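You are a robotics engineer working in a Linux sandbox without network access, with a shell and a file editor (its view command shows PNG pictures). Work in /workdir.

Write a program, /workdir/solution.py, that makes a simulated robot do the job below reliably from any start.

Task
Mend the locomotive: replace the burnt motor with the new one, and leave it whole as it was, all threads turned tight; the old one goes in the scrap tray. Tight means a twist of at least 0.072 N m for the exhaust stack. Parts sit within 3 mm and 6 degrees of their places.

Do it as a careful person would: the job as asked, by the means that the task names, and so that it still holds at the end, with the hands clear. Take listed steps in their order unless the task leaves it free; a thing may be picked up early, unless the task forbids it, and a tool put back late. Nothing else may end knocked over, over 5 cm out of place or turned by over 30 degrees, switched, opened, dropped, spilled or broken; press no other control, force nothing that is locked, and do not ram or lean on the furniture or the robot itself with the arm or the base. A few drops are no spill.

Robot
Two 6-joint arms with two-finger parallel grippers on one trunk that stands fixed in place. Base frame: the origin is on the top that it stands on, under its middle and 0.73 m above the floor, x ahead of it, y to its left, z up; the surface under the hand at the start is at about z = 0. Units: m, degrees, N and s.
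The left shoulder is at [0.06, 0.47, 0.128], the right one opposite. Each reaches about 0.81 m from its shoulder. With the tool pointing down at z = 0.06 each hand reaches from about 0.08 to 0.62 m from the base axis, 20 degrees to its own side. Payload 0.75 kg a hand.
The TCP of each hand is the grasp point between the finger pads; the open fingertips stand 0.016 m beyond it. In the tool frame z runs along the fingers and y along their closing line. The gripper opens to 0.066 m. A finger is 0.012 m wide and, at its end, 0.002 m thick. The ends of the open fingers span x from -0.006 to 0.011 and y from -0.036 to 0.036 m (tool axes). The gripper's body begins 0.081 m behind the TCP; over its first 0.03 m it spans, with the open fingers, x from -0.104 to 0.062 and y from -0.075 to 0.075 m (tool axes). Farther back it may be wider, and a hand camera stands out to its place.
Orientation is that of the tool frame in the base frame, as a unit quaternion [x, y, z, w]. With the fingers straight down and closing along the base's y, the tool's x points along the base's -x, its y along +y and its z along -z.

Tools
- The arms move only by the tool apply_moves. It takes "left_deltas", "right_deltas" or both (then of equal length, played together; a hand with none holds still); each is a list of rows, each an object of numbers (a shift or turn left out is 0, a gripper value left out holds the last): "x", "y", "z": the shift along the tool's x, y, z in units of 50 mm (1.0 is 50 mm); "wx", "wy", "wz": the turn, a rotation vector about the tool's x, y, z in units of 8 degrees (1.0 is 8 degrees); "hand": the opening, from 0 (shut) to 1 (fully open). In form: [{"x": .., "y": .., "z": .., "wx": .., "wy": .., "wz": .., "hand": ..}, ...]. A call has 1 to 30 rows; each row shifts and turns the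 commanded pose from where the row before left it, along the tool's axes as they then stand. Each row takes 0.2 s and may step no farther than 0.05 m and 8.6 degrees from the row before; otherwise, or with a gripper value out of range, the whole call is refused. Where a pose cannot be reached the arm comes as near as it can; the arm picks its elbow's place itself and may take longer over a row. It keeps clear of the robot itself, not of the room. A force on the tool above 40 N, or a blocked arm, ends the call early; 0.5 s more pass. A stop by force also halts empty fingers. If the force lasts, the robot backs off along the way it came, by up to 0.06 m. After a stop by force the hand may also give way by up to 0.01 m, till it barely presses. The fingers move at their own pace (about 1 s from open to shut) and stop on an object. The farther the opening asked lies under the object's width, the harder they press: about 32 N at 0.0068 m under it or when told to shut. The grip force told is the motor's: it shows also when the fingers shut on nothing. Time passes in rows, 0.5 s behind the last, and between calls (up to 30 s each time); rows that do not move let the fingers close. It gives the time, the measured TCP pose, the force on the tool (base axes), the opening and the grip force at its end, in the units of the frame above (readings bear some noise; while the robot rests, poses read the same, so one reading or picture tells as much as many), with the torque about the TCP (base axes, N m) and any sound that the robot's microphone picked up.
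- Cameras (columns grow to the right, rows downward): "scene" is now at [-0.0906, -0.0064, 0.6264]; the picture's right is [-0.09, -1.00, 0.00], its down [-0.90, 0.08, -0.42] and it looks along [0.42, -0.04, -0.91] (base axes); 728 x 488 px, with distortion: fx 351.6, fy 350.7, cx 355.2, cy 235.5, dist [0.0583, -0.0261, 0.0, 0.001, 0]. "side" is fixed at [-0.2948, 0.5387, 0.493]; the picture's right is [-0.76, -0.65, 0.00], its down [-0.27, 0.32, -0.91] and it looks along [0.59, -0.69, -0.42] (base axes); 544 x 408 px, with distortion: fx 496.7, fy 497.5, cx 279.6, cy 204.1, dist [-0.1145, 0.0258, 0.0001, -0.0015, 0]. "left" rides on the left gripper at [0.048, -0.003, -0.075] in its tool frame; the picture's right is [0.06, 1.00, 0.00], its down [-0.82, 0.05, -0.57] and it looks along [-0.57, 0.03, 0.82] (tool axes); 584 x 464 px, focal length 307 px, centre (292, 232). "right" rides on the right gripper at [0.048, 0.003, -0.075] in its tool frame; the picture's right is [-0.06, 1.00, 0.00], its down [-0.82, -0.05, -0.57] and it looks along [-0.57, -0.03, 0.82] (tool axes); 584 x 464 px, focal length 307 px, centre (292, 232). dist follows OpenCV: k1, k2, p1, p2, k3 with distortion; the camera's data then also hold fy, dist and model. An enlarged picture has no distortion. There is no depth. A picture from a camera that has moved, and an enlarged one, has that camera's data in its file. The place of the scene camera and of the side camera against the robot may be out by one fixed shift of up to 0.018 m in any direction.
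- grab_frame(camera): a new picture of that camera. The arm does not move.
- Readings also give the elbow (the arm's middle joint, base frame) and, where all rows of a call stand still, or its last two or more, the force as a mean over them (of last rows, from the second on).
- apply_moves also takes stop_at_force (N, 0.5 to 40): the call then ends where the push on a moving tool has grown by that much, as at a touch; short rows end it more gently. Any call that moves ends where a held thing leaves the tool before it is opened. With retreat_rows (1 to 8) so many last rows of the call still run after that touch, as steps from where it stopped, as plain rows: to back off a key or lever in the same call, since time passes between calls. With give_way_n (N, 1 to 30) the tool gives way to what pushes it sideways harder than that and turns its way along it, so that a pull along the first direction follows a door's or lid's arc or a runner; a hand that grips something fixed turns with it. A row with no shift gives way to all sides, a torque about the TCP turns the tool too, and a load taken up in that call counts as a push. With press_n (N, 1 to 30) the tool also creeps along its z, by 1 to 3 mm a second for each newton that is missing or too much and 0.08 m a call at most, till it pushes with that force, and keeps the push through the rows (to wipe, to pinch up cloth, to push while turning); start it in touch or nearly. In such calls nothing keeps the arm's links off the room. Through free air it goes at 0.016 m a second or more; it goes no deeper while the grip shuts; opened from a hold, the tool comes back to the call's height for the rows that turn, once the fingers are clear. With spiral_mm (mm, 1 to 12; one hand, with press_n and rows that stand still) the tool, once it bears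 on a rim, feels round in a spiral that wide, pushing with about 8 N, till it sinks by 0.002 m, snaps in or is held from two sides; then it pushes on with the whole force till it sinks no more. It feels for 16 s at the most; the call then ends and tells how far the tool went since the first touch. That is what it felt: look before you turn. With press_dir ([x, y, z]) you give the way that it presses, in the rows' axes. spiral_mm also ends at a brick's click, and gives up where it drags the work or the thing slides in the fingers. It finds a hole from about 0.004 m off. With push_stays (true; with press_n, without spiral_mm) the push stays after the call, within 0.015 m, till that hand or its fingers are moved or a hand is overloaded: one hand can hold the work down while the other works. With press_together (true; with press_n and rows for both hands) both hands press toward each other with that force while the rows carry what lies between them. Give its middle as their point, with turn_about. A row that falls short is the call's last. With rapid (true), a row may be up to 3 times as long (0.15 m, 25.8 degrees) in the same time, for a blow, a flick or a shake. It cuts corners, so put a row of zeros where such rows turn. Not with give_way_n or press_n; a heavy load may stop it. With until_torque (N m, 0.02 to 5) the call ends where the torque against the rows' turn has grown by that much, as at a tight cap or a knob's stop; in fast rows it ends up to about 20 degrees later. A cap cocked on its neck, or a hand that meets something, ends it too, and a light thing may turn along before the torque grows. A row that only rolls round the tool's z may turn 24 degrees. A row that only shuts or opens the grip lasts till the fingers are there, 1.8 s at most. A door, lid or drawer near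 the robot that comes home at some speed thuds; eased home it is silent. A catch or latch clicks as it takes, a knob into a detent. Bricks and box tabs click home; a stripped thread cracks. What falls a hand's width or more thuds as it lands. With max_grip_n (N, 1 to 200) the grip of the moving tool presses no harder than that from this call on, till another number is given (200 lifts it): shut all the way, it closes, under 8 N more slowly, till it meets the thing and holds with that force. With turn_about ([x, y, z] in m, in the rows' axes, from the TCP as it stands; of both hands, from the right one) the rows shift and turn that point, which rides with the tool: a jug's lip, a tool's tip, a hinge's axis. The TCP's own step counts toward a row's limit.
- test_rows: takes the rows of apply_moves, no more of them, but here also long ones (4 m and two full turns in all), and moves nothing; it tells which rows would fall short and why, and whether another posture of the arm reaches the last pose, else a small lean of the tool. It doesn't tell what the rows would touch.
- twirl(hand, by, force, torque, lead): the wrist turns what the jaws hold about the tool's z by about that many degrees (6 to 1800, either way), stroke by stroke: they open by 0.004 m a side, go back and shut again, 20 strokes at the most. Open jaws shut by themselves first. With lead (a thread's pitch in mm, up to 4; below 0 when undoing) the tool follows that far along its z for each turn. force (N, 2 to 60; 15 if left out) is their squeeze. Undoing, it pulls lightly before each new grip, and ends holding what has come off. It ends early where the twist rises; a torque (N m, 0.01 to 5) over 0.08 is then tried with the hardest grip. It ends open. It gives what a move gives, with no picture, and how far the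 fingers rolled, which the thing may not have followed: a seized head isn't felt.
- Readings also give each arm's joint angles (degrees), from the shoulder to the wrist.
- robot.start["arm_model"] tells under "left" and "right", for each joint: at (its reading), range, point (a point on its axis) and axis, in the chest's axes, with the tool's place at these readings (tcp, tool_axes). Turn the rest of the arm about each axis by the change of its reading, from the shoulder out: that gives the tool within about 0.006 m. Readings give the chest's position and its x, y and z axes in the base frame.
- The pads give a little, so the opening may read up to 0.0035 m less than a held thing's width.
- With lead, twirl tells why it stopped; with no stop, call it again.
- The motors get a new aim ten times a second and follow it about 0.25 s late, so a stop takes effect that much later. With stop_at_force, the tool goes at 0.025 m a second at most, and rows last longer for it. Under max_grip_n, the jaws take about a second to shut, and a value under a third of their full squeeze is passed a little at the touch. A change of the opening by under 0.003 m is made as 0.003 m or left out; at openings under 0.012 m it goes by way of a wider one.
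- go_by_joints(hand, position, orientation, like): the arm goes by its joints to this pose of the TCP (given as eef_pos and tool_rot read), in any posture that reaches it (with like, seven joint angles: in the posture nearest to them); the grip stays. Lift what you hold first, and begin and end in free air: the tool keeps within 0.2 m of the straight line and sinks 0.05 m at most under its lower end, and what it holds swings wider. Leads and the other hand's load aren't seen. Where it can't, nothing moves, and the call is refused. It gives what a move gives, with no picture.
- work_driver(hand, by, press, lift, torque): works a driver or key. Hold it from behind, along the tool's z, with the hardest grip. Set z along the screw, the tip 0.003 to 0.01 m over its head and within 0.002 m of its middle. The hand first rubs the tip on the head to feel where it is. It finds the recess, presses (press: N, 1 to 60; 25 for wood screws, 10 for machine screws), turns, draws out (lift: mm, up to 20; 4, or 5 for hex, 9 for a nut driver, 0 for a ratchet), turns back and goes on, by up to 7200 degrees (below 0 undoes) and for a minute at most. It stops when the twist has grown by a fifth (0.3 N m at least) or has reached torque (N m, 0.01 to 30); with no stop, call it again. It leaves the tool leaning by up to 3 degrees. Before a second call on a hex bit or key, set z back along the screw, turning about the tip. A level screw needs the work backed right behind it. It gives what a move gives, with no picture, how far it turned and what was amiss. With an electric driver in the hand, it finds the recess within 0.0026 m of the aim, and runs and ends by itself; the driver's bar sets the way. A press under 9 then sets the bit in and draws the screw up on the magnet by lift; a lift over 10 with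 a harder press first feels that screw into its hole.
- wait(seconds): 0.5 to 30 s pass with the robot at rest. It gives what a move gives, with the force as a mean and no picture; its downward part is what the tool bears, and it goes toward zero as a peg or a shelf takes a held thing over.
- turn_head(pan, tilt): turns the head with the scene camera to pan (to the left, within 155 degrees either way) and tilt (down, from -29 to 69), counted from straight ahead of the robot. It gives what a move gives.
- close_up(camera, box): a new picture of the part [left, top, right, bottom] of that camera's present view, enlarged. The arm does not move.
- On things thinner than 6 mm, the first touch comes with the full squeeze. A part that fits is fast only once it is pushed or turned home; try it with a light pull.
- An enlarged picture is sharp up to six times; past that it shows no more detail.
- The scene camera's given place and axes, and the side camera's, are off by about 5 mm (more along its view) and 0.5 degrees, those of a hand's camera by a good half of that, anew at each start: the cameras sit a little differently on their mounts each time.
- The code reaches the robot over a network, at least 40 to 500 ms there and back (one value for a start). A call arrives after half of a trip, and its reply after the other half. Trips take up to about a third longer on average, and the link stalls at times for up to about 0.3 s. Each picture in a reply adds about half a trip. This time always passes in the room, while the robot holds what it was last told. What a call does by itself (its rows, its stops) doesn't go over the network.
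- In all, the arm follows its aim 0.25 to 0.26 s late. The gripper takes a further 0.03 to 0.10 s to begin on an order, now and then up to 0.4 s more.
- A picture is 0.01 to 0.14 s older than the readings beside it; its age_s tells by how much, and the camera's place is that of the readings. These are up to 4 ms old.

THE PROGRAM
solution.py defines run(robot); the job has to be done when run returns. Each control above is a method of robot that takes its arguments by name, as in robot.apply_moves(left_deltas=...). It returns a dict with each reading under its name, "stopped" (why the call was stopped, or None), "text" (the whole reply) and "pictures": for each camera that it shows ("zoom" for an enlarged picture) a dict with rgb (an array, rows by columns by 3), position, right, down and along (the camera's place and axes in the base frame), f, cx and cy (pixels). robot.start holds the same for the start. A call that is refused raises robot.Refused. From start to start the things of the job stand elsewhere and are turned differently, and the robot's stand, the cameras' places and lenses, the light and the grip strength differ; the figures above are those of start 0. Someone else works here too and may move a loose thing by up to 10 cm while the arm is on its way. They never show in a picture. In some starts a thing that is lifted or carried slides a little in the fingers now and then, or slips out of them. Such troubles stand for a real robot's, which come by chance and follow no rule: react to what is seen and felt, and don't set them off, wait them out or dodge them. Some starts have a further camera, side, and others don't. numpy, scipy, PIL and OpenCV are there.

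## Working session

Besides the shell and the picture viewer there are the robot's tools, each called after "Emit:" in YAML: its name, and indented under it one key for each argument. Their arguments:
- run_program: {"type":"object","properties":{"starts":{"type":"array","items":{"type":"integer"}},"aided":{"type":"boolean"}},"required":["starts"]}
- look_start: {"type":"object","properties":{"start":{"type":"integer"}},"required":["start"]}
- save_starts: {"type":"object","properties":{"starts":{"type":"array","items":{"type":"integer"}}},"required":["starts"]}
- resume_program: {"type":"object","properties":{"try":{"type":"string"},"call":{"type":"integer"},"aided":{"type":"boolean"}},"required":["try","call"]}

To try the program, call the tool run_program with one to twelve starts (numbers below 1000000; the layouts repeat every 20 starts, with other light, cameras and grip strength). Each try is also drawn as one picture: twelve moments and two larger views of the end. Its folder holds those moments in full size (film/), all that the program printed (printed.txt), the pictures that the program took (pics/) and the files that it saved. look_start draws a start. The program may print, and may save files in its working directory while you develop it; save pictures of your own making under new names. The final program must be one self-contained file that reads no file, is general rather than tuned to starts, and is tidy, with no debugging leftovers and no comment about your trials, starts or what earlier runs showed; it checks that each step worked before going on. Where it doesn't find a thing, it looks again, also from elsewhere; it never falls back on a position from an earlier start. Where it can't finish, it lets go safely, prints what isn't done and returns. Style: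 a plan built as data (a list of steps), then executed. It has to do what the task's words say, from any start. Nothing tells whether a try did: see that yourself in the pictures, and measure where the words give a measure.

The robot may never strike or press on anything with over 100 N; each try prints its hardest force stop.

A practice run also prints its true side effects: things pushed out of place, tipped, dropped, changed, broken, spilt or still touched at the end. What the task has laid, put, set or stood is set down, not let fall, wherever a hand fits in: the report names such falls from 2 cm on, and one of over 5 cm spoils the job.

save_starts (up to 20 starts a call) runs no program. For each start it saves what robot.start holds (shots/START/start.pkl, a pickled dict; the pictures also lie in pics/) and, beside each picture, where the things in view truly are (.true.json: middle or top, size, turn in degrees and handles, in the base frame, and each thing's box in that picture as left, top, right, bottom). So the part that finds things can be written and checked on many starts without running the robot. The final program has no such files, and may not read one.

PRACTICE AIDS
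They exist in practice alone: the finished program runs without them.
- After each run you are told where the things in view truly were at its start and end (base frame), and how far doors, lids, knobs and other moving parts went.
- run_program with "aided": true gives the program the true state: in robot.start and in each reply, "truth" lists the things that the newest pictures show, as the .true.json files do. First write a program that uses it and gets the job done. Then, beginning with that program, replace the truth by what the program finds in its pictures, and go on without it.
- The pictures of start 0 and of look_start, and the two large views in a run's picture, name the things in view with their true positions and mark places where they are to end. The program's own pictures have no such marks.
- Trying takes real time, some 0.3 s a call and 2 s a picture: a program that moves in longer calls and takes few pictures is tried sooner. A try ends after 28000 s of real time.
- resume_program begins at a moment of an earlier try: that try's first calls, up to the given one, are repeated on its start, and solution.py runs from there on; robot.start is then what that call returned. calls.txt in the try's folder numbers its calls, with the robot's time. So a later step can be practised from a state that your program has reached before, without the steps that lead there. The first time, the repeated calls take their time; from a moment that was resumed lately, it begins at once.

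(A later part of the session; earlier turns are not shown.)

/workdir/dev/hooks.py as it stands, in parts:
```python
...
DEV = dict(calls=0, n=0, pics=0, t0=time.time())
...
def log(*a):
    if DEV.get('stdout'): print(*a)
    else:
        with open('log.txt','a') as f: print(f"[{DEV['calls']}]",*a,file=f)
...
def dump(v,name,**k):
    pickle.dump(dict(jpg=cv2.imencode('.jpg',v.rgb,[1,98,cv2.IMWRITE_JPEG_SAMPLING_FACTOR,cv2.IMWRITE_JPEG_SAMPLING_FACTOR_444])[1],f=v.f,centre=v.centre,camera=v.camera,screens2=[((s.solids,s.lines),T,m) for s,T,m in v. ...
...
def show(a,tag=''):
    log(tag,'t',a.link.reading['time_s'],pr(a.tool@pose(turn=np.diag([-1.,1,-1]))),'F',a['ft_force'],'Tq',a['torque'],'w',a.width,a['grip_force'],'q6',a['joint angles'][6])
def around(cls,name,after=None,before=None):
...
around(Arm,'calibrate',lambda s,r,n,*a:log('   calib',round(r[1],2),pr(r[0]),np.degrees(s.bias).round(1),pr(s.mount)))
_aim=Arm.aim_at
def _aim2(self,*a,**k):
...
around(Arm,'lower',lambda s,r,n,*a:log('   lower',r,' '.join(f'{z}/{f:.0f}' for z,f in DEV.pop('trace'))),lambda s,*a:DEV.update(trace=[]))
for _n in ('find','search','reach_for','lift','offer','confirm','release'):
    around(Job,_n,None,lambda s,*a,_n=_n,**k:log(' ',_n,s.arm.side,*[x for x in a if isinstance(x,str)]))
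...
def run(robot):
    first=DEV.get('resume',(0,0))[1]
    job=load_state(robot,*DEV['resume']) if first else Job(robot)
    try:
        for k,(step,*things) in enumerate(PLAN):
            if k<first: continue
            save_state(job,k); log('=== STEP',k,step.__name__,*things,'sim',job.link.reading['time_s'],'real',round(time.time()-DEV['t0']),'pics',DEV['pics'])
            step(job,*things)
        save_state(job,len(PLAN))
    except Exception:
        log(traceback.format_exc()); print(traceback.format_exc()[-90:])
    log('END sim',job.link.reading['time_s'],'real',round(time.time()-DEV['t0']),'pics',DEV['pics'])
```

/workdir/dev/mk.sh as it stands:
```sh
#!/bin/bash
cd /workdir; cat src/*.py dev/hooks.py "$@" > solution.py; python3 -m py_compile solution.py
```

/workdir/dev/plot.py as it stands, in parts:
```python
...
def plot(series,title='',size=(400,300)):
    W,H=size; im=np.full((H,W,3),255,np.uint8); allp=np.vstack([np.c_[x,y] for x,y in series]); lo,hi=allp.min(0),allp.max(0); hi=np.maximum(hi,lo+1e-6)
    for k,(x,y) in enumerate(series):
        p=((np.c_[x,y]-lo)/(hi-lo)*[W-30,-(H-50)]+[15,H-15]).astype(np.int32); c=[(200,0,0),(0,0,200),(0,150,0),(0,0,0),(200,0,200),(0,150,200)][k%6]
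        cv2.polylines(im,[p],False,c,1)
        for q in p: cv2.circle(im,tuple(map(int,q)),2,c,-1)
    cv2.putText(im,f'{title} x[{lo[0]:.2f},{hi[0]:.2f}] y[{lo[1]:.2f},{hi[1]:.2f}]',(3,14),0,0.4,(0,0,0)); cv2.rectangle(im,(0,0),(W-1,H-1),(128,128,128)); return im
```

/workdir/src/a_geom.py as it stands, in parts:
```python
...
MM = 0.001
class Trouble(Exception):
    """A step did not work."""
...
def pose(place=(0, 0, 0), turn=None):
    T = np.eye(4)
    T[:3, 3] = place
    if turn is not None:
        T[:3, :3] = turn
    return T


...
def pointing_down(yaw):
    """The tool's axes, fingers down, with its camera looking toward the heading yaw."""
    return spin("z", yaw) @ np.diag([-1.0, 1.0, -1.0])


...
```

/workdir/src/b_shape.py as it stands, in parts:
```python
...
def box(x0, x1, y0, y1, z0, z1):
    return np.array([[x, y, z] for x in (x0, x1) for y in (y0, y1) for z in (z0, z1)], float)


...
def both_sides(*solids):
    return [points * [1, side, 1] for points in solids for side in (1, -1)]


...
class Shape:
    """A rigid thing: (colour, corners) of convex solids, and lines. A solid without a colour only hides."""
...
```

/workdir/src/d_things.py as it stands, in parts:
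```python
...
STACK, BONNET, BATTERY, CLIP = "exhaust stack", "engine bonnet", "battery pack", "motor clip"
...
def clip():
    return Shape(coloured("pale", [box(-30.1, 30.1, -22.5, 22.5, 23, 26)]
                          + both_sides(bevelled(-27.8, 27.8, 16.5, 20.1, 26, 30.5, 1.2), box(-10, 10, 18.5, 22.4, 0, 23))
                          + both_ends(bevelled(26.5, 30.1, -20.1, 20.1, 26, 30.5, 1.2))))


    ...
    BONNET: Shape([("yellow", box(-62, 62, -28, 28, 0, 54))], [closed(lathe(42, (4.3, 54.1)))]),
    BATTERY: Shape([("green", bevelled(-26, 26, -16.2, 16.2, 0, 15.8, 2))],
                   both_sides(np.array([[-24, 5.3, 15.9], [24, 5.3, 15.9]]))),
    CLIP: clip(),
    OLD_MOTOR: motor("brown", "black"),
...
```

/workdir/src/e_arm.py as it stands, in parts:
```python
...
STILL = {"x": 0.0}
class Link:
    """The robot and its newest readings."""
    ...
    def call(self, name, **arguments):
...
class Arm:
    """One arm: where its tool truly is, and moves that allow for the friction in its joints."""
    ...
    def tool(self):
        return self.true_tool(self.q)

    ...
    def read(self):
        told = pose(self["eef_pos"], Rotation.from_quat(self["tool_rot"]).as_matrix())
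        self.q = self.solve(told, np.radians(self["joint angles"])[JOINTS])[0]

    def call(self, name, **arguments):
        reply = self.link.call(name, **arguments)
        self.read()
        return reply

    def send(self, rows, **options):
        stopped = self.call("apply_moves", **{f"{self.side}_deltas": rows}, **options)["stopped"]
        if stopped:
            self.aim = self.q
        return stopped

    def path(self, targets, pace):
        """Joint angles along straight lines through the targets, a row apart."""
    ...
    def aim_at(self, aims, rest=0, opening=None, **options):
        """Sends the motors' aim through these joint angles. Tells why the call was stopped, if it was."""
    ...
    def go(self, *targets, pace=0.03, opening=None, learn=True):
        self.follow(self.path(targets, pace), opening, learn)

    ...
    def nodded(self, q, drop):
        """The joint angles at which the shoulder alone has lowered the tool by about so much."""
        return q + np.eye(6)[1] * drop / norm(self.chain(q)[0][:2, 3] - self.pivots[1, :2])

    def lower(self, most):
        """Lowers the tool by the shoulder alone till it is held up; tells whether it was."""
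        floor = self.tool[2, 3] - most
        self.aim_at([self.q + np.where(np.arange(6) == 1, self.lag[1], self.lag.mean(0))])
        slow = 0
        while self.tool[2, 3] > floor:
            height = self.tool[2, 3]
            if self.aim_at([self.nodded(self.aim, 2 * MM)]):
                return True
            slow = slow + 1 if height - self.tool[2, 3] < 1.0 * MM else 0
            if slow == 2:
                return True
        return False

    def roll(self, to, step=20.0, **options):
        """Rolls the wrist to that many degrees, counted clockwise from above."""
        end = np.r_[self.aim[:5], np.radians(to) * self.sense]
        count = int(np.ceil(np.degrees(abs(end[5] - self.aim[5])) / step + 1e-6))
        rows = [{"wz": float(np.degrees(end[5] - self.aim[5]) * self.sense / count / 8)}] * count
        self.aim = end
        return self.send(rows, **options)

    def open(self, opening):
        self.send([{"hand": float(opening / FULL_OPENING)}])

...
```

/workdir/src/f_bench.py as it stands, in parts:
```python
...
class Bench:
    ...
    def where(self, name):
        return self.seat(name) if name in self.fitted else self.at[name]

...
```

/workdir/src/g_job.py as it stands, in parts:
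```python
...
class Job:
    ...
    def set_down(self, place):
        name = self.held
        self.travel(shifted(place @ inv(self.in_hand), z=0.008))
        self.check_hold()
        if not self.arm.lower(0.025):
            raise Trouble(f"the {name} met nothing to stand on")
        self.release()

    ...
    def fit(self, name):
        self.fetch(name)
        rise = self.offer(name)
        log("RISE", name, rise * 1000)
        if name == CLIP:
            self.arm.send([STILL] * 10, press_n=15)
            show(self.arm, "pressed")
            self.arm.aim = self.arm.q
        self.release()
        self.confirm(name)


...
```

View /workdir/pics/v.png

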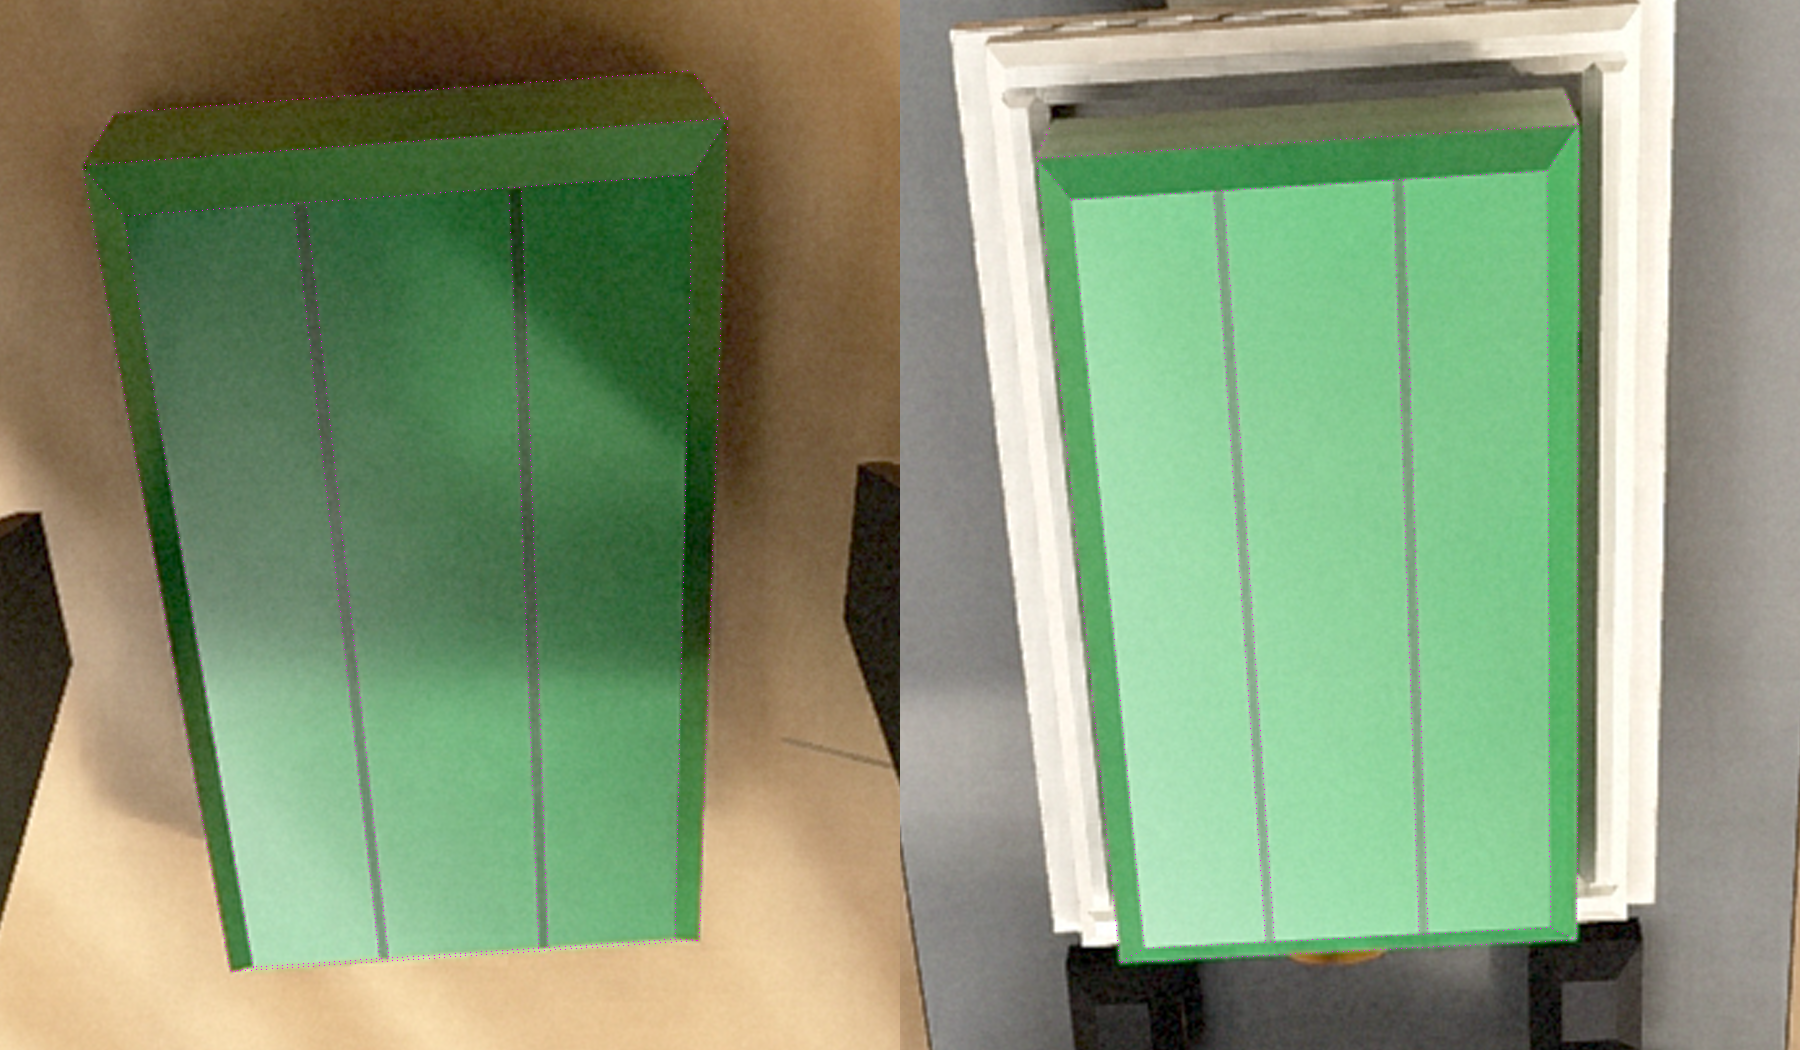

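```bash
cd /workdir; python3 - <<'E'
p='src/d_things.py'; s=open(p).read()
a=s.index('    BATTERY: Shape('); b=s.index('    CLIP: clip(),')
s=s[:a]+'''    BATTERY: Shape([("green", np.vstack([box(-26, 26, -16, 16, 2, 14), box(-24, 24, -14, 14, 0, 16)]))],
                   both_sides(*[np.array([[-24, y, 16.1], [24, y, 16.1]]) for y in (5.0, 5.6)])),
'''+s[b:]
open(p,'w').write(s)

p='src/e_arm.py'; s=open(p).read()
a=s.index('    def lower('); b=s.index('    def roll(')
s=s[:a]+'''    def bear_down(self, step):
        """Nods the shoulder's aim down by a step. Tells how far the tool sank and what it then bears."""
        height = self.tool[2, 3]
        if self.aim_at([self.nodded(self.aim, step)], rest=3):
            raise Trouble(f"the {self.side} hand met something hard")
        return height - self.tool[2, 3], self["mean force"][2]

    def lower(self, most):
        """Lowers the tool by the shoulder alone till it is held up."""
        floor = self.tool[2, 3] - most
        self.aim_at([self.q + np.where(np.arange(6) == 1, self.lag[1], self.lag.mean(0))], rest=3)
        free, stalled = self["mean force"][2], 0
        while self.tool[2, 3] > floor:
            sank, load = self.bear_down(2 * MM)
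            free, stalled = (min(free + 1, load), 0) if sank > 1 * MM else (free, stalled + 1)
            if stalled >= 5 or stalled >= 2 and load > free + 7:
                return
        raise Trouble(f"the {self.side} hand met nothing to set its load on")

    def press(self, most):
        """Bears down harder and harder till a catch clicks; tells whether one did."""
        for _ in range(20):
            _, load = self.bear_down(2 * MM)
            if "click" in self.link.reading["text"] or load > most:
                break
        return "click" in self.link.reading["text"]

'''+s[b:]
open(p,'w').write(s)

p='src/g_job.py'; s=open(p).read()
s=s.replace('''        if not self.arm.lower(0.025):
            raise Trouble(f"the {name} met nothing to stand on")
''','''        self.arm.lower(0.025)
''')
s=s.replace('''            self.arm.send([STILL] * 10, press_n=15)
            show(self.arm, "pressed")
            self.arm.aim = self.arm.q
''','''            log("PRESS", self.arm.press(32))
''')
open(p,'w').write(s)

p='dev/hooks.py'; s=open(p).read()
a=s.index('_aim=Arm.aim_at'); b=s.index("for _n in ('find'")
s=s[:a]+'''_bear=Arm.bear_down
def _bear2(self,*a,**k):
    r=_bear(self,*a,**k)
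    DEV.setdefault('trace',[]).append(f"{self.tool[2,3]*1000:.1f}/{r[1]:.0f}")
    return r
Arm.bear_down=_bear2
for _n in ('lower','press'):
    around(Arm,_n,lambda s,r,n,*a,_n=_n:log('   '+_n,r,' '.join(DEV.pop('trace',[]))))
_follow=Arm.follow
def _follow2(self,path,*a,**k):
    r=_follow(self,path,*a,**k)
    if DEV.get('fol'): log('      follow want',np.degrees(path[-1]-path[0]),'short',np.degrees(path[-1]-self.q),'lag',np.degrees(self.lag[:,:3]).ravel())
    return r
Arm.follow=_follow2
'''+s[b:]
s=s.replace("            step(job,*things)\n","            step(job,*things)\n            if k==DEV.get('last'): break\n")
open(p,'w').write(s)
E
echo "DEV['resume']=('020_start12',8); DEV['fol']=True; DEV['last']=9" > dev/r.py; dev/mk.sh dev/r.py; sed -n 270,282p runs/020_start12/calls.txt | cut -c1-150
```

```text
270 474.0 s apply_moves
271 475.1 s apply_moves
272 477.5 s apply_moves
273 479.8 s apply_moves
274 479.9 s close_up
275 480.8 s close_up
276 484.7 s apply_moves
277 484.9 s close_up
278 487.4 s apply_moves
279 489.6 s apply_moves
280 489.8 s close_up
281 493.4 s apply_moves
282 495.0 s apply_moves
```

Emit:
resume_program:
  try: "020_start12"
  call: 275
  aided: true

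```text
start 12: the program ran to its end; ended at 533 s after 27 calls; force stops 0; side effects: gd carrier is still touched; picture: runs/021_start12/film.png
truly, at the start (base frame, m): diesel locomotive middle [0.234, -0.039, 0.056], turned -114.0 degrees; new motor middle [0.306, 0.227, 0.017], turned -90.0 degrees; engine bonnet middle [0.223, -0.063, 0.065], turned -114.0 degrees; exhaust stack middle [0.206, -0.101, 0.11], turned -114.0 degrees; scrap tray top [0.294, -0.304, 0.004], turned -112.0 degrees; scrap tray middle [0.294, -0.304, 0.013], turned -112.0 degrees; motor rest middle [0.306, 0.22, 0.005], turned -90.0 degrees; locomotive leaflet middle [0.624, -0.107, 0.133], turned -88.0 degrees
truly, at the end (base frame, m): diesel locomotive middle [0.234, -0.039, 0.056], turned -115.0 degrees; new motor middle [0.228, -0.053, 0.049], turned -115.0 degrees; battery pack middle [0.072, -0.142, 0.008], turned -120.0 degrees; engine bonnet middle [0.324, -0.123, 0.027], turned -120.0 degrees; motor clip middle [0.224, -0.059, 0.062], turned -115.0 degrees; exhaust stack middle [0.147, -0.201, 0.018], turned 163.0 degrees; burnt motor middle [0.296, -0.296, 0.015], turned -112.0 degrees; scrap tray top [0.294, -0.304, 0.004], turned -112.0 degrees; scrap tray middle [0.294, -0.304, 0.013], turned -112.0 degrees; motor rest middle [0.306, 0.22, 0.005], turned -90.0 degrees; locomotive leaflet middle [0.624, -0.107, 0.133], turned -88.0 degrees
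 does not get to its place")
<run_path>.Trouble: the right hand does not get to its place
```

```bash
cd /workdir; cut -c1-200 runs/021_start12/log.txt
```

```text
[276] === STEP 8 fit motor clip sim 482.0 real 539 pics 0
[276]   find right motor clip
[277]       follow want [-10.2  -36.78  58.2    0.13 -21.31  -4.29] short [ 0.03  0.23 -0.06 -0.24  0.53  0.15] lag [ 0.02 -1.9  -0.65  0.25  0.25  0.03]
[278]    L001 l clip s=0.72 c=0.93 v=0.81 d=[-1.1 -0.4  0.4 -0.   0.2  0. ] T[ 174 -291   15]y-120t0
[278]   reach_for right motor clip
[279]       follow want [ 0.13  4.29  2.79 -0.21 -6.55  0.19] short [-0.1   0.22 -0.05 -0.08  0.4  -0.01] lag [-0.01 -1.82 -0.67  0.18  0.4  -0.01]
[280]       follow want [-0.1   4.63  3.   -0.08 -7.06 -0.02] short [ 0.01 -0.22  0.23  0.29  0.23 -0.08] lag [-0.01 -1.9  -0.59  0.18  0.25  0.15]
[281]    L002 l clip s=0.84 c=0.78 v=0.81 d=[-0.   0.4 -0.3  0.   0.2 -0. ] T[ 174 -291   15]y-120t0
[282]       follow want [-0.05  0.86  0.81  0.22 -1.45 -0.09] short [-0.11 -0.04 -0.05  0.14  0.22 -0.5 ] lag [-0.08 -1.92 -0.6   0.14  0.22  0.12]
[282]    settle 0 [-0.4  0.   0.3  0.1 -0.1  0.3]
[283]    shut 0.0444 19.1
[283]   lift right motor clip
[284]       follow want [-0.   -2.04 -1.14  0.01  3.18 -0.01] short [-0.21  0.45 -0.    0.23  0.   -0.38] lag [-0.08 -1.92 -0.6   0.14  0.22  0.12]
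[285]       follow want [-0.   -2.71 -1.92  0.02  4.63 -0.04] short [-0.09  0.53 -0.04 -0.1  -0.01 -0.08] lag [-0.08 -1.54 -0.63  0.14  0.41  0.1 ]
[286]    L003 l clip s=0.83 c=0.76 v=0.80 d=[ 0.1  0.1 -0.3  0.1 -0.   0.1] T[ 174 -289   48]y-121t1
[286]   offer right motor clip
[286]   find right locomotive
[287]       follow want [  9.76  33.33 -62.39   0.28  30.26   3.62] short [-0.09 -0.18  0.06  0.25 -0.6  -0.1 ] lag [-0.12 -1.61 -0.59  0.08  0.28  0.12]
[288]    L004 l locomot s=0.93 c=0.91 v=0.12 d=[ 0.5  0.1  0.2  0.  -0.1 -0.1] T[234 -39  56]y-115t0
[289]       follow want [ -0.19   4.95   8.01   0.28 -13.73  -0.06] short [-0.11 -0.22  0.32 -0.03 -0.67  0.05] lag [-0.2  -1.68 -0.48  0.04  0.13  0.34]
[290]    L005 l clip s=0.84 c=0.89 v=0.79 d=[ 0.2 -0.   0.1 -0.1 -0.1  0. ] T[223 -60  83]y-115t1
[290]    L006 l locomot s=0.86 c=0.70 v=0.18 d=[-0.3 -0.2 -0.1  0.  -0.   0.1] T[234 -39  56]y-115t0
[291]       follow want [-0.07  0.5   2.6  -0.1  -4.41  0.08] short [ 0.1  -0.16  0.11  0.12 -0.41 -0.15] lag [-0.13 -1.74 -0.44  0.07  0.02  0.42]
[292]    L007 l clip s=0.84 c=0.85 v=0.80 d=[-0.  0. -0. -0.  0. -0.] T[225 -60  66]y-115t0
[292]    L008 l locomot s=0.84 c=0.68 v=0.17 d=[-0.3 -0.1  0.2 -0.1  0.   0.1] T[234 -39  56]y-115t0
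[293]       follow want [ 0.16  0.35 -0.33  0.    0.    0.  ] short [ 0.14 -0.05  0.14 -0.13 -0.42  0.03] lag [-0.08 -1.76 -0.34  0.17 -0.02  0.47]
[294]       follow want [ 0.08  0.16 -0.19  0.    0.    0.  ] short [ 0.04  0.06  0.01 -0.08 -0.19  0.24] lag [-0.06 -1.73 -0.33  0.2   0.02  0.48]
[295]       follow want [-0.01 -0.51  0.92  0.03 -1.32 -0.03] short [-0.06 -0.44  0.04  0.03  0.06 -0.08] lag [-0.06 -2.04 -0.32  0.2  -0.13  0.5 ]
[296]       follow want [-0.04 -0.47  0.09  0.    0.    0.  ] short [-0.01 -0.28 -0.19 -0.05 -0.15  0.06] lag [-0.07 -2.24 -0.39  0.2  -0.23  0.37]
[297]       follow want [-0.04 -0.21 -0.32  0.    0.    0.  ] short [-0.11  0.18 -0.01  0.18 -0.09  0.01] lag [-0.15 -2.12 -0.4   0.16 -0.17  0.36]
[298]       follow want [-0.02  0.21 -0.09  0.    0.    0.  ] short [ 0.06  0.14  0.19 -0.08 -0.3   0.11] lag [-0.1  -2.07 -0.27  0.18 -0.07  0.43]
[299]       follow want [ 0.02  0.29 -0.05  0.    0.    0.  ] short [-0.04  0.04  0.19  0.05 -0.31  0.02] lag [-0.12 -2.05 -0.14  0.16 -0.04  0.49]
[300]       follow want [-0.01  0.2  -0.06  0.    0.    0.  ] short [-0.02 -0.01 -0.03  0.05 -0.14 -0.02] lag [-0.12 -2.06 -0.16  0.16 -0.04  0.48]
[301]       follow want [ 0.    0.07 -0.15  0.    0.    0.  ] short [ 0.01 -0.21  0.26 -0.15 -0.31  0.06] lag [-0.12 -2.13  0.02  0.16 -0.19  0.57]
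[302]       follow want [-0.08 -0.69  1.01  0.03 -1.24  0.15] short [ 0.04 -0.35 -0.07 -0.2  -0.2   0.27] lag [-0.09 -2.37 -0.    0.17 -0.31  0.53]
[302] Traceback (most recent call last):
  File "solution.py", line 1409, in run
    step(job,*things)
    ~~~~^^^^^^^^^^^^^
  File "solution.py", line 1271, in fit
    rise = self.offer(name)
  File "solution.py", line 1364, in f
    r=f0(self,*a,**k)
  File "solution.py", line 1222, in offer
    arm.settle(hover(), 0.5 * MM, self.in_hand[2, 3])
    ~~~~~~~~~~^^^^^^^^^^^^^^^^^^^^^^^^^^^^^^^^^^^^^^^
  File "solution.py", line 1364, in f
    r=f0(self,*a,**k)
  File "solution.py", line 768, in settle
    raise Trouble(f"the {self.side} hand does not get to its place")
<run_path>.Trouble: the right hand does not get to its place

[302] END sim 533.3 real 608 pics 6
```

```bash
cd /workdir; for r in runs/00[2-9]* runs/01[0-2]*; do echo "== $r $(wc -l < $r/calls.txt) $(ls $r | tr '\n' ' ' | cut -c1-120)"; done; tail -40 runs/004_start12/solution.py; tail -30 runs/005_start12/solution.py
```

```text
== runs/002_start2 9 calls.txt film film.png leaf.png leaf1.png leaf2.png leaf3.png leaf4.png loco.png motor.png pics printed.txt solution.py
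== runs/003_start12 142 a0.pkl a0.png calls.txt d0.pkl d0.png film film.png m00.pkl m00.png m01.pkl m01.png m02.pkl m02.png m03.pkl m03.png m04.
== runs/004_start12 40 calls.txt f20.pkl f20.png f36.pkl f36.png f50.pkl f50.png f66.pkl f66.png f8.pkl f8.png film film.png fl20.pkl fl20.png 
== runs/005_start1 12 calls.txt film film.png pics printed.txt solution.py 
== runs/005_start12 12 calls.txt film film.png pics printed.txt solution.py 
== runs/005_start18 12 calls.txt film film.png pics printed.txt solution.py 
== runs/005_start7 12 calls.txt film film.png pics printed.txt solution.py 
== runs/006_start12 39 calls.txt film film.png log.pkl pics printed.txt solution.py 
== runs/006_start18 39 calls.txt film film.png log.pkl pics printed.txt solution.py 
== runs/006_start7 39 calls.txt film film.png log.pkl pics printed.txt solution.py 
== runs/007_start12 29 L001.pkl L002.pkl L003.pkl L004.pkl L005.pkl calls.txt film film.png pics printed.txt solution.py 
== runs/008_start12 86 L001.pkl calls.txt film film.png pics printed.txt sight.pkl solution.py 
== runs/009_start12 62 L001.pkl L002.pkl L003.pkl L004.pkl L005.pkl L006.pkl L007.pkl L008.pkl L009.pkl calls.txt film film.png pics pre.pkl pr
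== runs/010_start12 74 L001.pkl calls.txt film film.png pics printed.txt solution.py tw0.pkl tw0.png tw1.pkl tw1.png tw2.pkl tw2.png 
== runs/011_start12 90 calls.txt film film.png lift0.pkl lift0.png lift1.pkl lift1.png pics printed.txt s0.pkl s0.png s1.pkl s1.png solution.py
== runs/012_start12 124 L001.pkl L002.pkl b0.pkl b0.png b1.pkl b1.png b2.pkl b2.png b3.pkl b3.png b4.pkl b4.png b5.pkl b5.png calls.txt film fil
        return s.go(h,B,step=step,**k)
    def hand(s,h,w,**k):
        return s.call('apply_moves',**{h+'_deltas':[{'hand':float(w/0.066)}]},**k)
    def pic(s,cam,name,box=None):
        r=s.r.grab_frame(camera=cam) if box is None else s.r.close_up(camera=cam,box=[float(b) for b in box])
        p=dict(r['pictures'][cam if box is None else 'zoom']); p['truth']=r.get('truth'); p['cam']=cam
        p['state']={k:v for k,v in s.last.items() if k not in('pictures','text')}
        cv2.imwrite(name+'.png',p['rgb'][:,:,::-1]); pickle.dump(p,open(name+'.pkl','wb'))
        return p
def truth(r,name):
    for t in r['truth']:
        if t['name']==name and 'centre' in t: return t
def campose(h):
    sg=1 if h=='right' else -1
    r=np.array([-0.0595*sg,0.998,0]); a=np.array([-0.57,-0.034*sg,0.821]); a/=np.linalg.norm(a); r-=a*(a@r); r/=np.linalg.norm(r)
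    return pose([0.048,0.003*sg,-0.075],np.c_[r,np.cross(a,r),a])
def viewpose(h,target,yaw,tilt,dist,row=110):
    R=down(yaw)@Rot.from_euler('y',-tilt,degrees=True).as_matrix()
    C=campose(h); ray=C[:3,:3]@np.array([0,(row-232)/307,1]); ray/=np.linalg.norm(ray)
    return pose(np.array(target)-R@(C[:3,3]+ray*dist),R)
def orbit(b,h,target,name,views,dist,half=140):
    for i,(yaw,tilt) in enumerate(views):
        B=viewpose(h,target,yaw,tilt,dist)
        try:
            r=b.call('go_by_joints',hand=h,position=B[:3,3].tolist(),orientation=Rot.from_matrix(B[:3,:3]).as_quat().tolist())
        except b.r.Refused as e:
            print('refused',yaw,tilt,e); continue
        b.show(h,f'{name}{i}')
        b.pic(h,f'{name}{i}',[292-half,max(0,110-half*0.8),292+half,max(0,110-half*0.8)+half*1.59])
def run(robot):
    b=Bot(robot); h='right'
    L=truth(robot.start,'diesel locomotive'); c=np.array(L['centre']); c[2]=0; yaw=L['yaw']
    TL=pose(c,rz(yaw))
    for w in (66,50,36,20,8):
        b.hand(h,w/1000); b.show(h)
        b.pic(h,f'f{w}'); 
        b.pic(h,f'fl{w}',[292-w*1.6-60,130,292-w*1.6+40,210]); b.pic(h,f'fr{w}',[292+w*1.6-40,130,292+w*1.6+60,210])
    b.hand(h,0.066)
    orbit(b,h,c+[0,0,0.05],'o',[(70,0),(110,0),(160,0),(160,30),(200,10),(120,35),(70,35),(20,0),(20,35),(-20,0),(-20,25),(-70,0)],0.33)
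    print(b.call('test_rows',right_deltas=[{'x':8},{'wz':30}])['text'])
    def fk(s,q,jac=False):
        T=np.eye(4); Rs=Rot.from_rotvec(s.A*(q-s.at)[:,None]).as_matrix(); ax=[];pt=[]
        for R,p,a in zip(Rs,s.P,s.A):
            ax.append(T[:3,:3]@a); pt.append(T[:3,:3]@p+T[:3,3]); T=T@pose(p-R@p,R)
        T=T@s.T0
        if not jac: return T
        ax=np.array(ax); return T,np.vstack([np.cross(ax,T[:3,3]-np.array(pt)).T,ax.T])
    def ik(s,B,q):
        q=np.array(q,float)
        for i in range(30):
            T,J=s.fk(q,True); e=np.r_[B[:3,3]-T[:3,3],Rot.from_matrix(B[:3,:3]@T[:3,:3].T).as_rotvec()]
            if np.abs(e).max()<1e-6: break
            dq=np.linalg.solve(J.T@J+1e-6*np.eye(6),J.T@e); q+=dq*min(1,0.4/np.abs(dq).max())
        return q
def run(robot):
    b=Bot(robot); h='right'; K=Kin(robot.start,h); cmd=b.T(h); log=[]
    rng=np.random.default_rng(1)
    def send(B,tag,n=None):
        nonlocal cmd
        rows=b.rows(cmd,B,n=n); b.call('apply_moves',right_deltas=rows); cmd=B
        log.append((tag,B,{k:v for k,v in b.last.items() if k!='pictures'}))
    q=np.radians(b.last[h+'_joint angles'])[K.idx]
    for p,yaw in (([0.25,-0.3,0.22],30),([0.22,-0.08,0.2],80),([0.3,-0.02,0.19],110)):
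        B=pose(p,down(yaw)); send(B,'go'); q=K.ik(B,q)
        for k in range(10):
            sg=rng.choice([-1,1],6) if k%2==0 else -sg
            send(K.fk(q+np.radians(2.0)*sg*[1,1,1,1,1,1]),'j',n=[2,2,6,6,12,12,4,4,1,1][k])
            if k in(3,7):
                b.call('wait',seconds=3); log.append(('w',cmd,{k:v for k,v in b.last.items() if k!='pictures'}))
    pickle.dump(({k:v for k,v in robot.start.items() if k!='pictures'},log),open('log.pkl','wb'))
```

```bash
cd /workdir; cat > dev/e4.py <<'E'
def run(robot):
    link=Link(robot); L=Arm(link,'left'); a=Arm(link,'right'); rec=[]
    L.go(pose([0.28,0.4,0.26],pointing_down(0)))
    def send(tag,aims,rest=0):
        a.aim_at(aims,rest=rest); rec.append((tag,link.reading['time_s'],a.aim.copy(),a.q.copy(),a['ft_force'],a['joint angles']))
    def wait(s):
        a.call('wait',seconds=s); rec.append(('w',link.reading['time_s'],a.aim.copy(),a.q.copy(),a['ft_force'],a['joint angles']))
    def goto(T):
        p=a.path([T],0.03); send('go',p[1:]); return p[-1]
    q0=goto(pose([0.23,-0.06,0.2],pointing_down(65)))
    st=np.radians([0.08,0.25,0.12,0.08,0.12,0.08]); k=0
    for d,n in ((1,10),(-1,20),(1,20)):
        for i in range(n):
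            k+=d; send('s',[q0+k*st])
        wait(2); wait(8)
    for k in (4,0,-3): send('s',[q0+k*st]); wait(2); wait(8)
    for T in (pose([0.17,-0.29,0.2],pointing_down(60)),pose([0.17,-0.29,0.2],pointing_down(-60)),pose([0.35,-0.2,0.2],pointing_down(60)),pose([0.23,-0.06,0.2],pointing_down(-60)),pose([0.28,0.02,0.2],pointing_down(65)),pose([0.23,-0.06,0.2],pointing_down(65))):
        q0=goto(T)
        for k in (12,-12): send('b',[q0+k*st*u for u in np.linspace(0,1,5)])
    pickle.dump(rec,open('rec.pkl','wb'))
E
dev/mk.sh dev/e4.py
```

```text
(no output)
```

Emit:
run_program:
  starts: [12,7,18]
  aided: true

```text
start 12: the program ran to its end; ended at 162 s after 85 calls; force stops 0; side effects: none; picture: runs/022_start12/film.png
truly, at the start (base frame, m): diesel locomotive middle [0.234, -0.039, 0.056], turned -114.0 degrees; new motor middle [0.306, 0.227, 0.017], turned -90.0 degrees; engine bonnet middle [0.223, -0.063, 0.065], turned -114.0 degrees; exhaust stack middle [0.206, -0.101, 0.11], turned -114.0 degrees; scrap tray top [0.294, -0.304, 0.004], turned -112.0 degrees; scrap tray middle [0.294, -0.304, 0.013], turned -112.0 degrees; motor rest middle [0.306, 0.22, 0.005], turned -90.0 degrees; locomotive leaflet middle [0.624, -0.107, 0.133], turned -88.0 degrees
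truly, at the end (base frame, m): diesel locomotive middle [0.234, -0.039, 0.056], turned -114.0 degrees; new motor middle [0.306, 0.227, 0.017], turned -90.0 degrees; engine bonnet middle [0.223, -0.063, 0.065], turned -114.0 degrees; exhaust stack middle [0.206, -0.101, 0.11], turned -114.0 degrees; scrap tray top [0.294, -0.304, 0.004], turned -112.0 degrees; motor rest middle [0.306, 0.22, 0.005], turned -90.0 degrees; scrap tray middle [0.294, -0.304, 0.013], turned -112.0 degrees; locomotive leaflet middle [0.624, -0.107, 0.133], turned -88.0 degrees

start 7: the program ran to its end; ended at 179 s after 85 calls; force stops 0; side effects: none; picture: runs/022_start7/film.png
truly, at the start (base frame, m): diesel locomotive middle [0.221, -0.056, 0.056], turned -119.0 degrees; new motor middle [0.206, 0.227, 0.017], turned -90.0 degrees; engine bonnet middle [0.209, -0.079, 0.065], turned -119.0 degrees; exhaust stack middle [0.188, -0.115, 0.11], turned -119.0 degrees; scrap tray top [0.259, -0.351, 0.004], turned -89.0 degrees; scrap tray middle [0.259, -0.351, 0.013], turned -89.0 degrees; motor rest middle [0.206, 0.22, 0.005], turned -90.0 degrees
truly, at the end (base frame, m): diesel locomotive middle [0.221, -0.056, 0.056], turned -119.0 degrees; new motor middle [0.206, 0.227, 0.017], turned -90.0 degrees; engine bonnet middle [0.209, -0.079, 0.065], turned -119.0 degrees; exhaust stack middle [0.188, -0.115, 0.11], turned -119.0 degrees; scrap tray top [0.259, -0.351, 0.004], turned -89.0 degrees; locomotive leaflet middle [0.483, -0.008, 0.133], turned -92.0 degrees; motor rest middle [0.206, 0.22, 0.005], turned -90.0 degrees; scrap tray middle [0.259, -0.351, 0.013], turned -89.0 degrees

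start 18: the program ran to its end; ended at 174 s after 85 calls; force stops 0; side effects: none; picture: runs/022_start18/film.png
truly, at the start (base frame, m): diesel locomotive middle [0.261, -0.096, 0.056], turned -38.0 degrees; new motor middle [0.306, 0.227, 0.017], turned -90.0 degrees; engine bonnet middle [0.281, -0.112, 0.065], turned -38.0 degrees; exhaust stack middle [0.314, -0.138, 0.11], turned -38.0 degrees; scrap tray top [0.345, -0.348, 0.004], turned -107.0 degrees; scrap tray middle [0.345, -0.348, 0.013], turned -107.0 degrees; motor rest middle [0.306, 0.22, 0.005], turned -90.0 degrees
truly, at the end (base frame, m): diesel locomotive middle [0.261, -0.096, 0.056], turned -38.0 degrees; new motor middle [0.306, 0.227, 0.017], turned -90.0 degrees; engine bonnet middle [0.281, -0.112, 0.065], turned -38.0 degrees; exhaust stack middle [0.314, -0.138, 0.11], turned -38.0 degrees; scrap tray top [0.345, -0.348, 0.004], turned -107.0 degrees; motor rest middle [0.306, 0.22, 0.005], turned -90.0 degrees; locomotive leaflet middle [0.572, -0.045, 0.133], turned -90.0 degrees; scrap tray middle [0.345, -0.348, 0.013], turned -107.0 degrees
```

```bash
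cd /workdir; ls runs | tail -3; cat dev/plot.py
```

```text
022_start12
022_start18
022_start7
import numpy as np, cv2
def plot(series,title='',size=(400,300)):
    W,H=size; im=np.full((H,W,3),255,np.uint8); allp=np.vstack([np.c_[x,y] for x,y in series]); lo,hi=allp.min(0),allp.max(0); hi=np.maximum(hi,lo+1e-6)
    for k,(x,y) in enumerate(series):
        p=((np.c_[x,y]-lo)/(hi-lo)*[W-30,-(H-50)]+[15,H-15]).astype(np.int32); c=[(200,0,0),(0,0,200),(0,150,0),(0,0,0),(200,0,200),(0,150,200)][k%6]
        cv2.polylines(im,[p],False,c,1)
        for q in p: cv2.circle(im,tuple(map(int,q)),2,c,-1)
    cv2.putText(im,f'{title} x[{lo[0]:.2f},{hi[0]:.2f}] y[{lo[1]:.2f},{hi[1]:.2f}]',(3,14),0,0.4,(0,0,0)); cv2.rectangle(im,(0,0),(W-1,H-1),(128,128,128)); return im
```

```bash
cd /workdir/dev; cat > t26.py <<'E'
import pickle,numpy as np,cv2
from plot import plot
np.set_printoptions(precision=2,suppress=True,linewidth=170)
rows=[]
for s in (12,7,18):
    rec=pickle.load(open(f'/workdir/runs/022_start{s}/rec.pkl','rb'))
    n=next(i for i,r in enumerate(rec) if i>0 and r[0]=='go')
    A=np.degrees([r[2] for r in rec]); Q=np.degrees([r[3] for r in rec])
    rows.append(np.hstack([plot([(np.arange(n),A[:n,j]-A[0,j]),(np.arange(n),Q[:n,j]-A[0,j])],f's{s} j{j}',(330,330)) for j in range(6)]))
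    print(s)
    for i in range(n,len(rec)):
        if rec[i][0]=='go': print(Q[i],'mid',(A[i+1]-Q[i+1]+A[i+2]-Q[i+2])/2,'half',(A[i+1]-Q[i+1]-A[i+2]+Q[i+2])/2)
cv2.imwrite('/workdir/pics/v.png',np.vstack(rows))
E
python3 t26.py
```

```text
12
[ 59.14 -27.19 121.74  -0.36  85.56  -1.03] mid [-0.37  0.2  -0.38  0.32  0.3  -0.45] half [0.18 0.73 0.39 0.07 0.2  0.11]
[ 58.93 -28.78 121.82  -0.39  85.55 118.66] mid [-0.35 -0.04 -0.11  0.33  0.06 -0.41] half [ 0.16  0.65  0.47  0.06  0.27 -0.04]
[ 43.1    6.77  86.66  -0.04  86.51 -16.84] mid [ 0.01 -0.6   0.03  0.03 -0.08  0.08] half [0.21 1.11 0.35 0.01 0.34 0.27]
[ 67.52  16.41  73.3   -0.56  90.11 127.23] mid [-0.02 -0.8   0.02  0.3  -0.01  0.09] half [0.17 1.13 0.38 0.19 0.37 0.17]
[ 66.02  46.53  22.4   -0.37 111.62   1.01] mid [-0.15 -1.87  0.91  0.51 -0.48  0.15] half [ 0.23  0.84 -0.31  0.02  0.28  0.  ]
[67.4  18.9  72.15 -0.4  90.82  2.43] mid [-0.08 -0.75 -0.01  0.31  0.09 -0.12] half [0.17 1.16 0.43 0.25 0.3  0.11]
7
[ 58.79 -26.88 121.48  -0.4   85.66  -1.48] mid [-0.38 -0.34 -0.03  0.57  0.1  -0.5 ] half [0.18 0.69 0.52 0.02 0.14 0.24]
[ 59.09 -28.51 121.88  -0.4   85.68 118.66] mid [-0.35 -0.3  -0.17  0.41  0.26 -0.47] half [0.18 0.58 0.58 0.12 0.23 0.28]
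[ 43.19   6.48  87.29  -0.34  86.35 -16.58] mid [ 0.04 -0.63 -0.12  0.19  0.06 -0.08] half [0.23 1.06 0.38 0.04 0.23 0.11]
[ 67.58  16.73  73.4   -0.48  90.25 127.28] mid [-0.09 -0.93 -0.15  0.39  0.05 -0.27] half [0.22 1.06 0.58 0.18 0.23 0.19]
[ 66.11  45.64  24.35  -0.77 110.4    1.12] mid [-0.17 -2.68  2.83  0.43 -1.41  0.15] half [ 0.13  1.41 -0.83  0.1   0.46 -0.03]
[67.32 19.16 72.01 -0.63 90.57  2.28] mid [-0.26 -0.91 -0.01  0.6  -0.24 -0.17] half [0.25 1.12 0.51 0.12 0.19 0.23]
18
[ 59.2  -27.32 121.11  -0.46  86.38  -0.92] mid [-0.31  0.13 -0.13  0.37 -0.16 -0.34] half [0.07 0.68 0.54 0.24 0.28 0.19]
[ 58.72 -28.48 121.54  -0.39  85.88 118.03] mid [-0.34  0.12 -0.39  0.28  0.18 -0.25] half [0.08 0.39 0.66 0.13 0.22 0.13]
[ 43.29   6.71  86.97  -0.12  86.39 -16.75] mid [-0.06 -0.92  0.52  0.17 -0.41  0.  ] half [0.18 0.93 0.49 0.23 0.09 0.22]
[ 67.41  17.07  72.38  -0.37  90.93 126.95] mid [-0.42 -1.2   0.7   0.65 -0.69 -0.15] half [0.27 1.02 0.34 0.07 0.17 0.31]
[ 66.06  46.22  22.84  -0.54 111.47   1.14] mid [ 0.03 -2.    1.81  0.38 -1.03  0.28] half [ 0.19  0.47  1.08  0.1  -0.64  0.09]
[67.42 18.83 71.7  -0.44 91.08  2.12] mid [-0.08 -0.71 -0.03  0.61 -0.41  0.21] half [0.23 0.99 0.76 0.05 0.13 0.25]
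```

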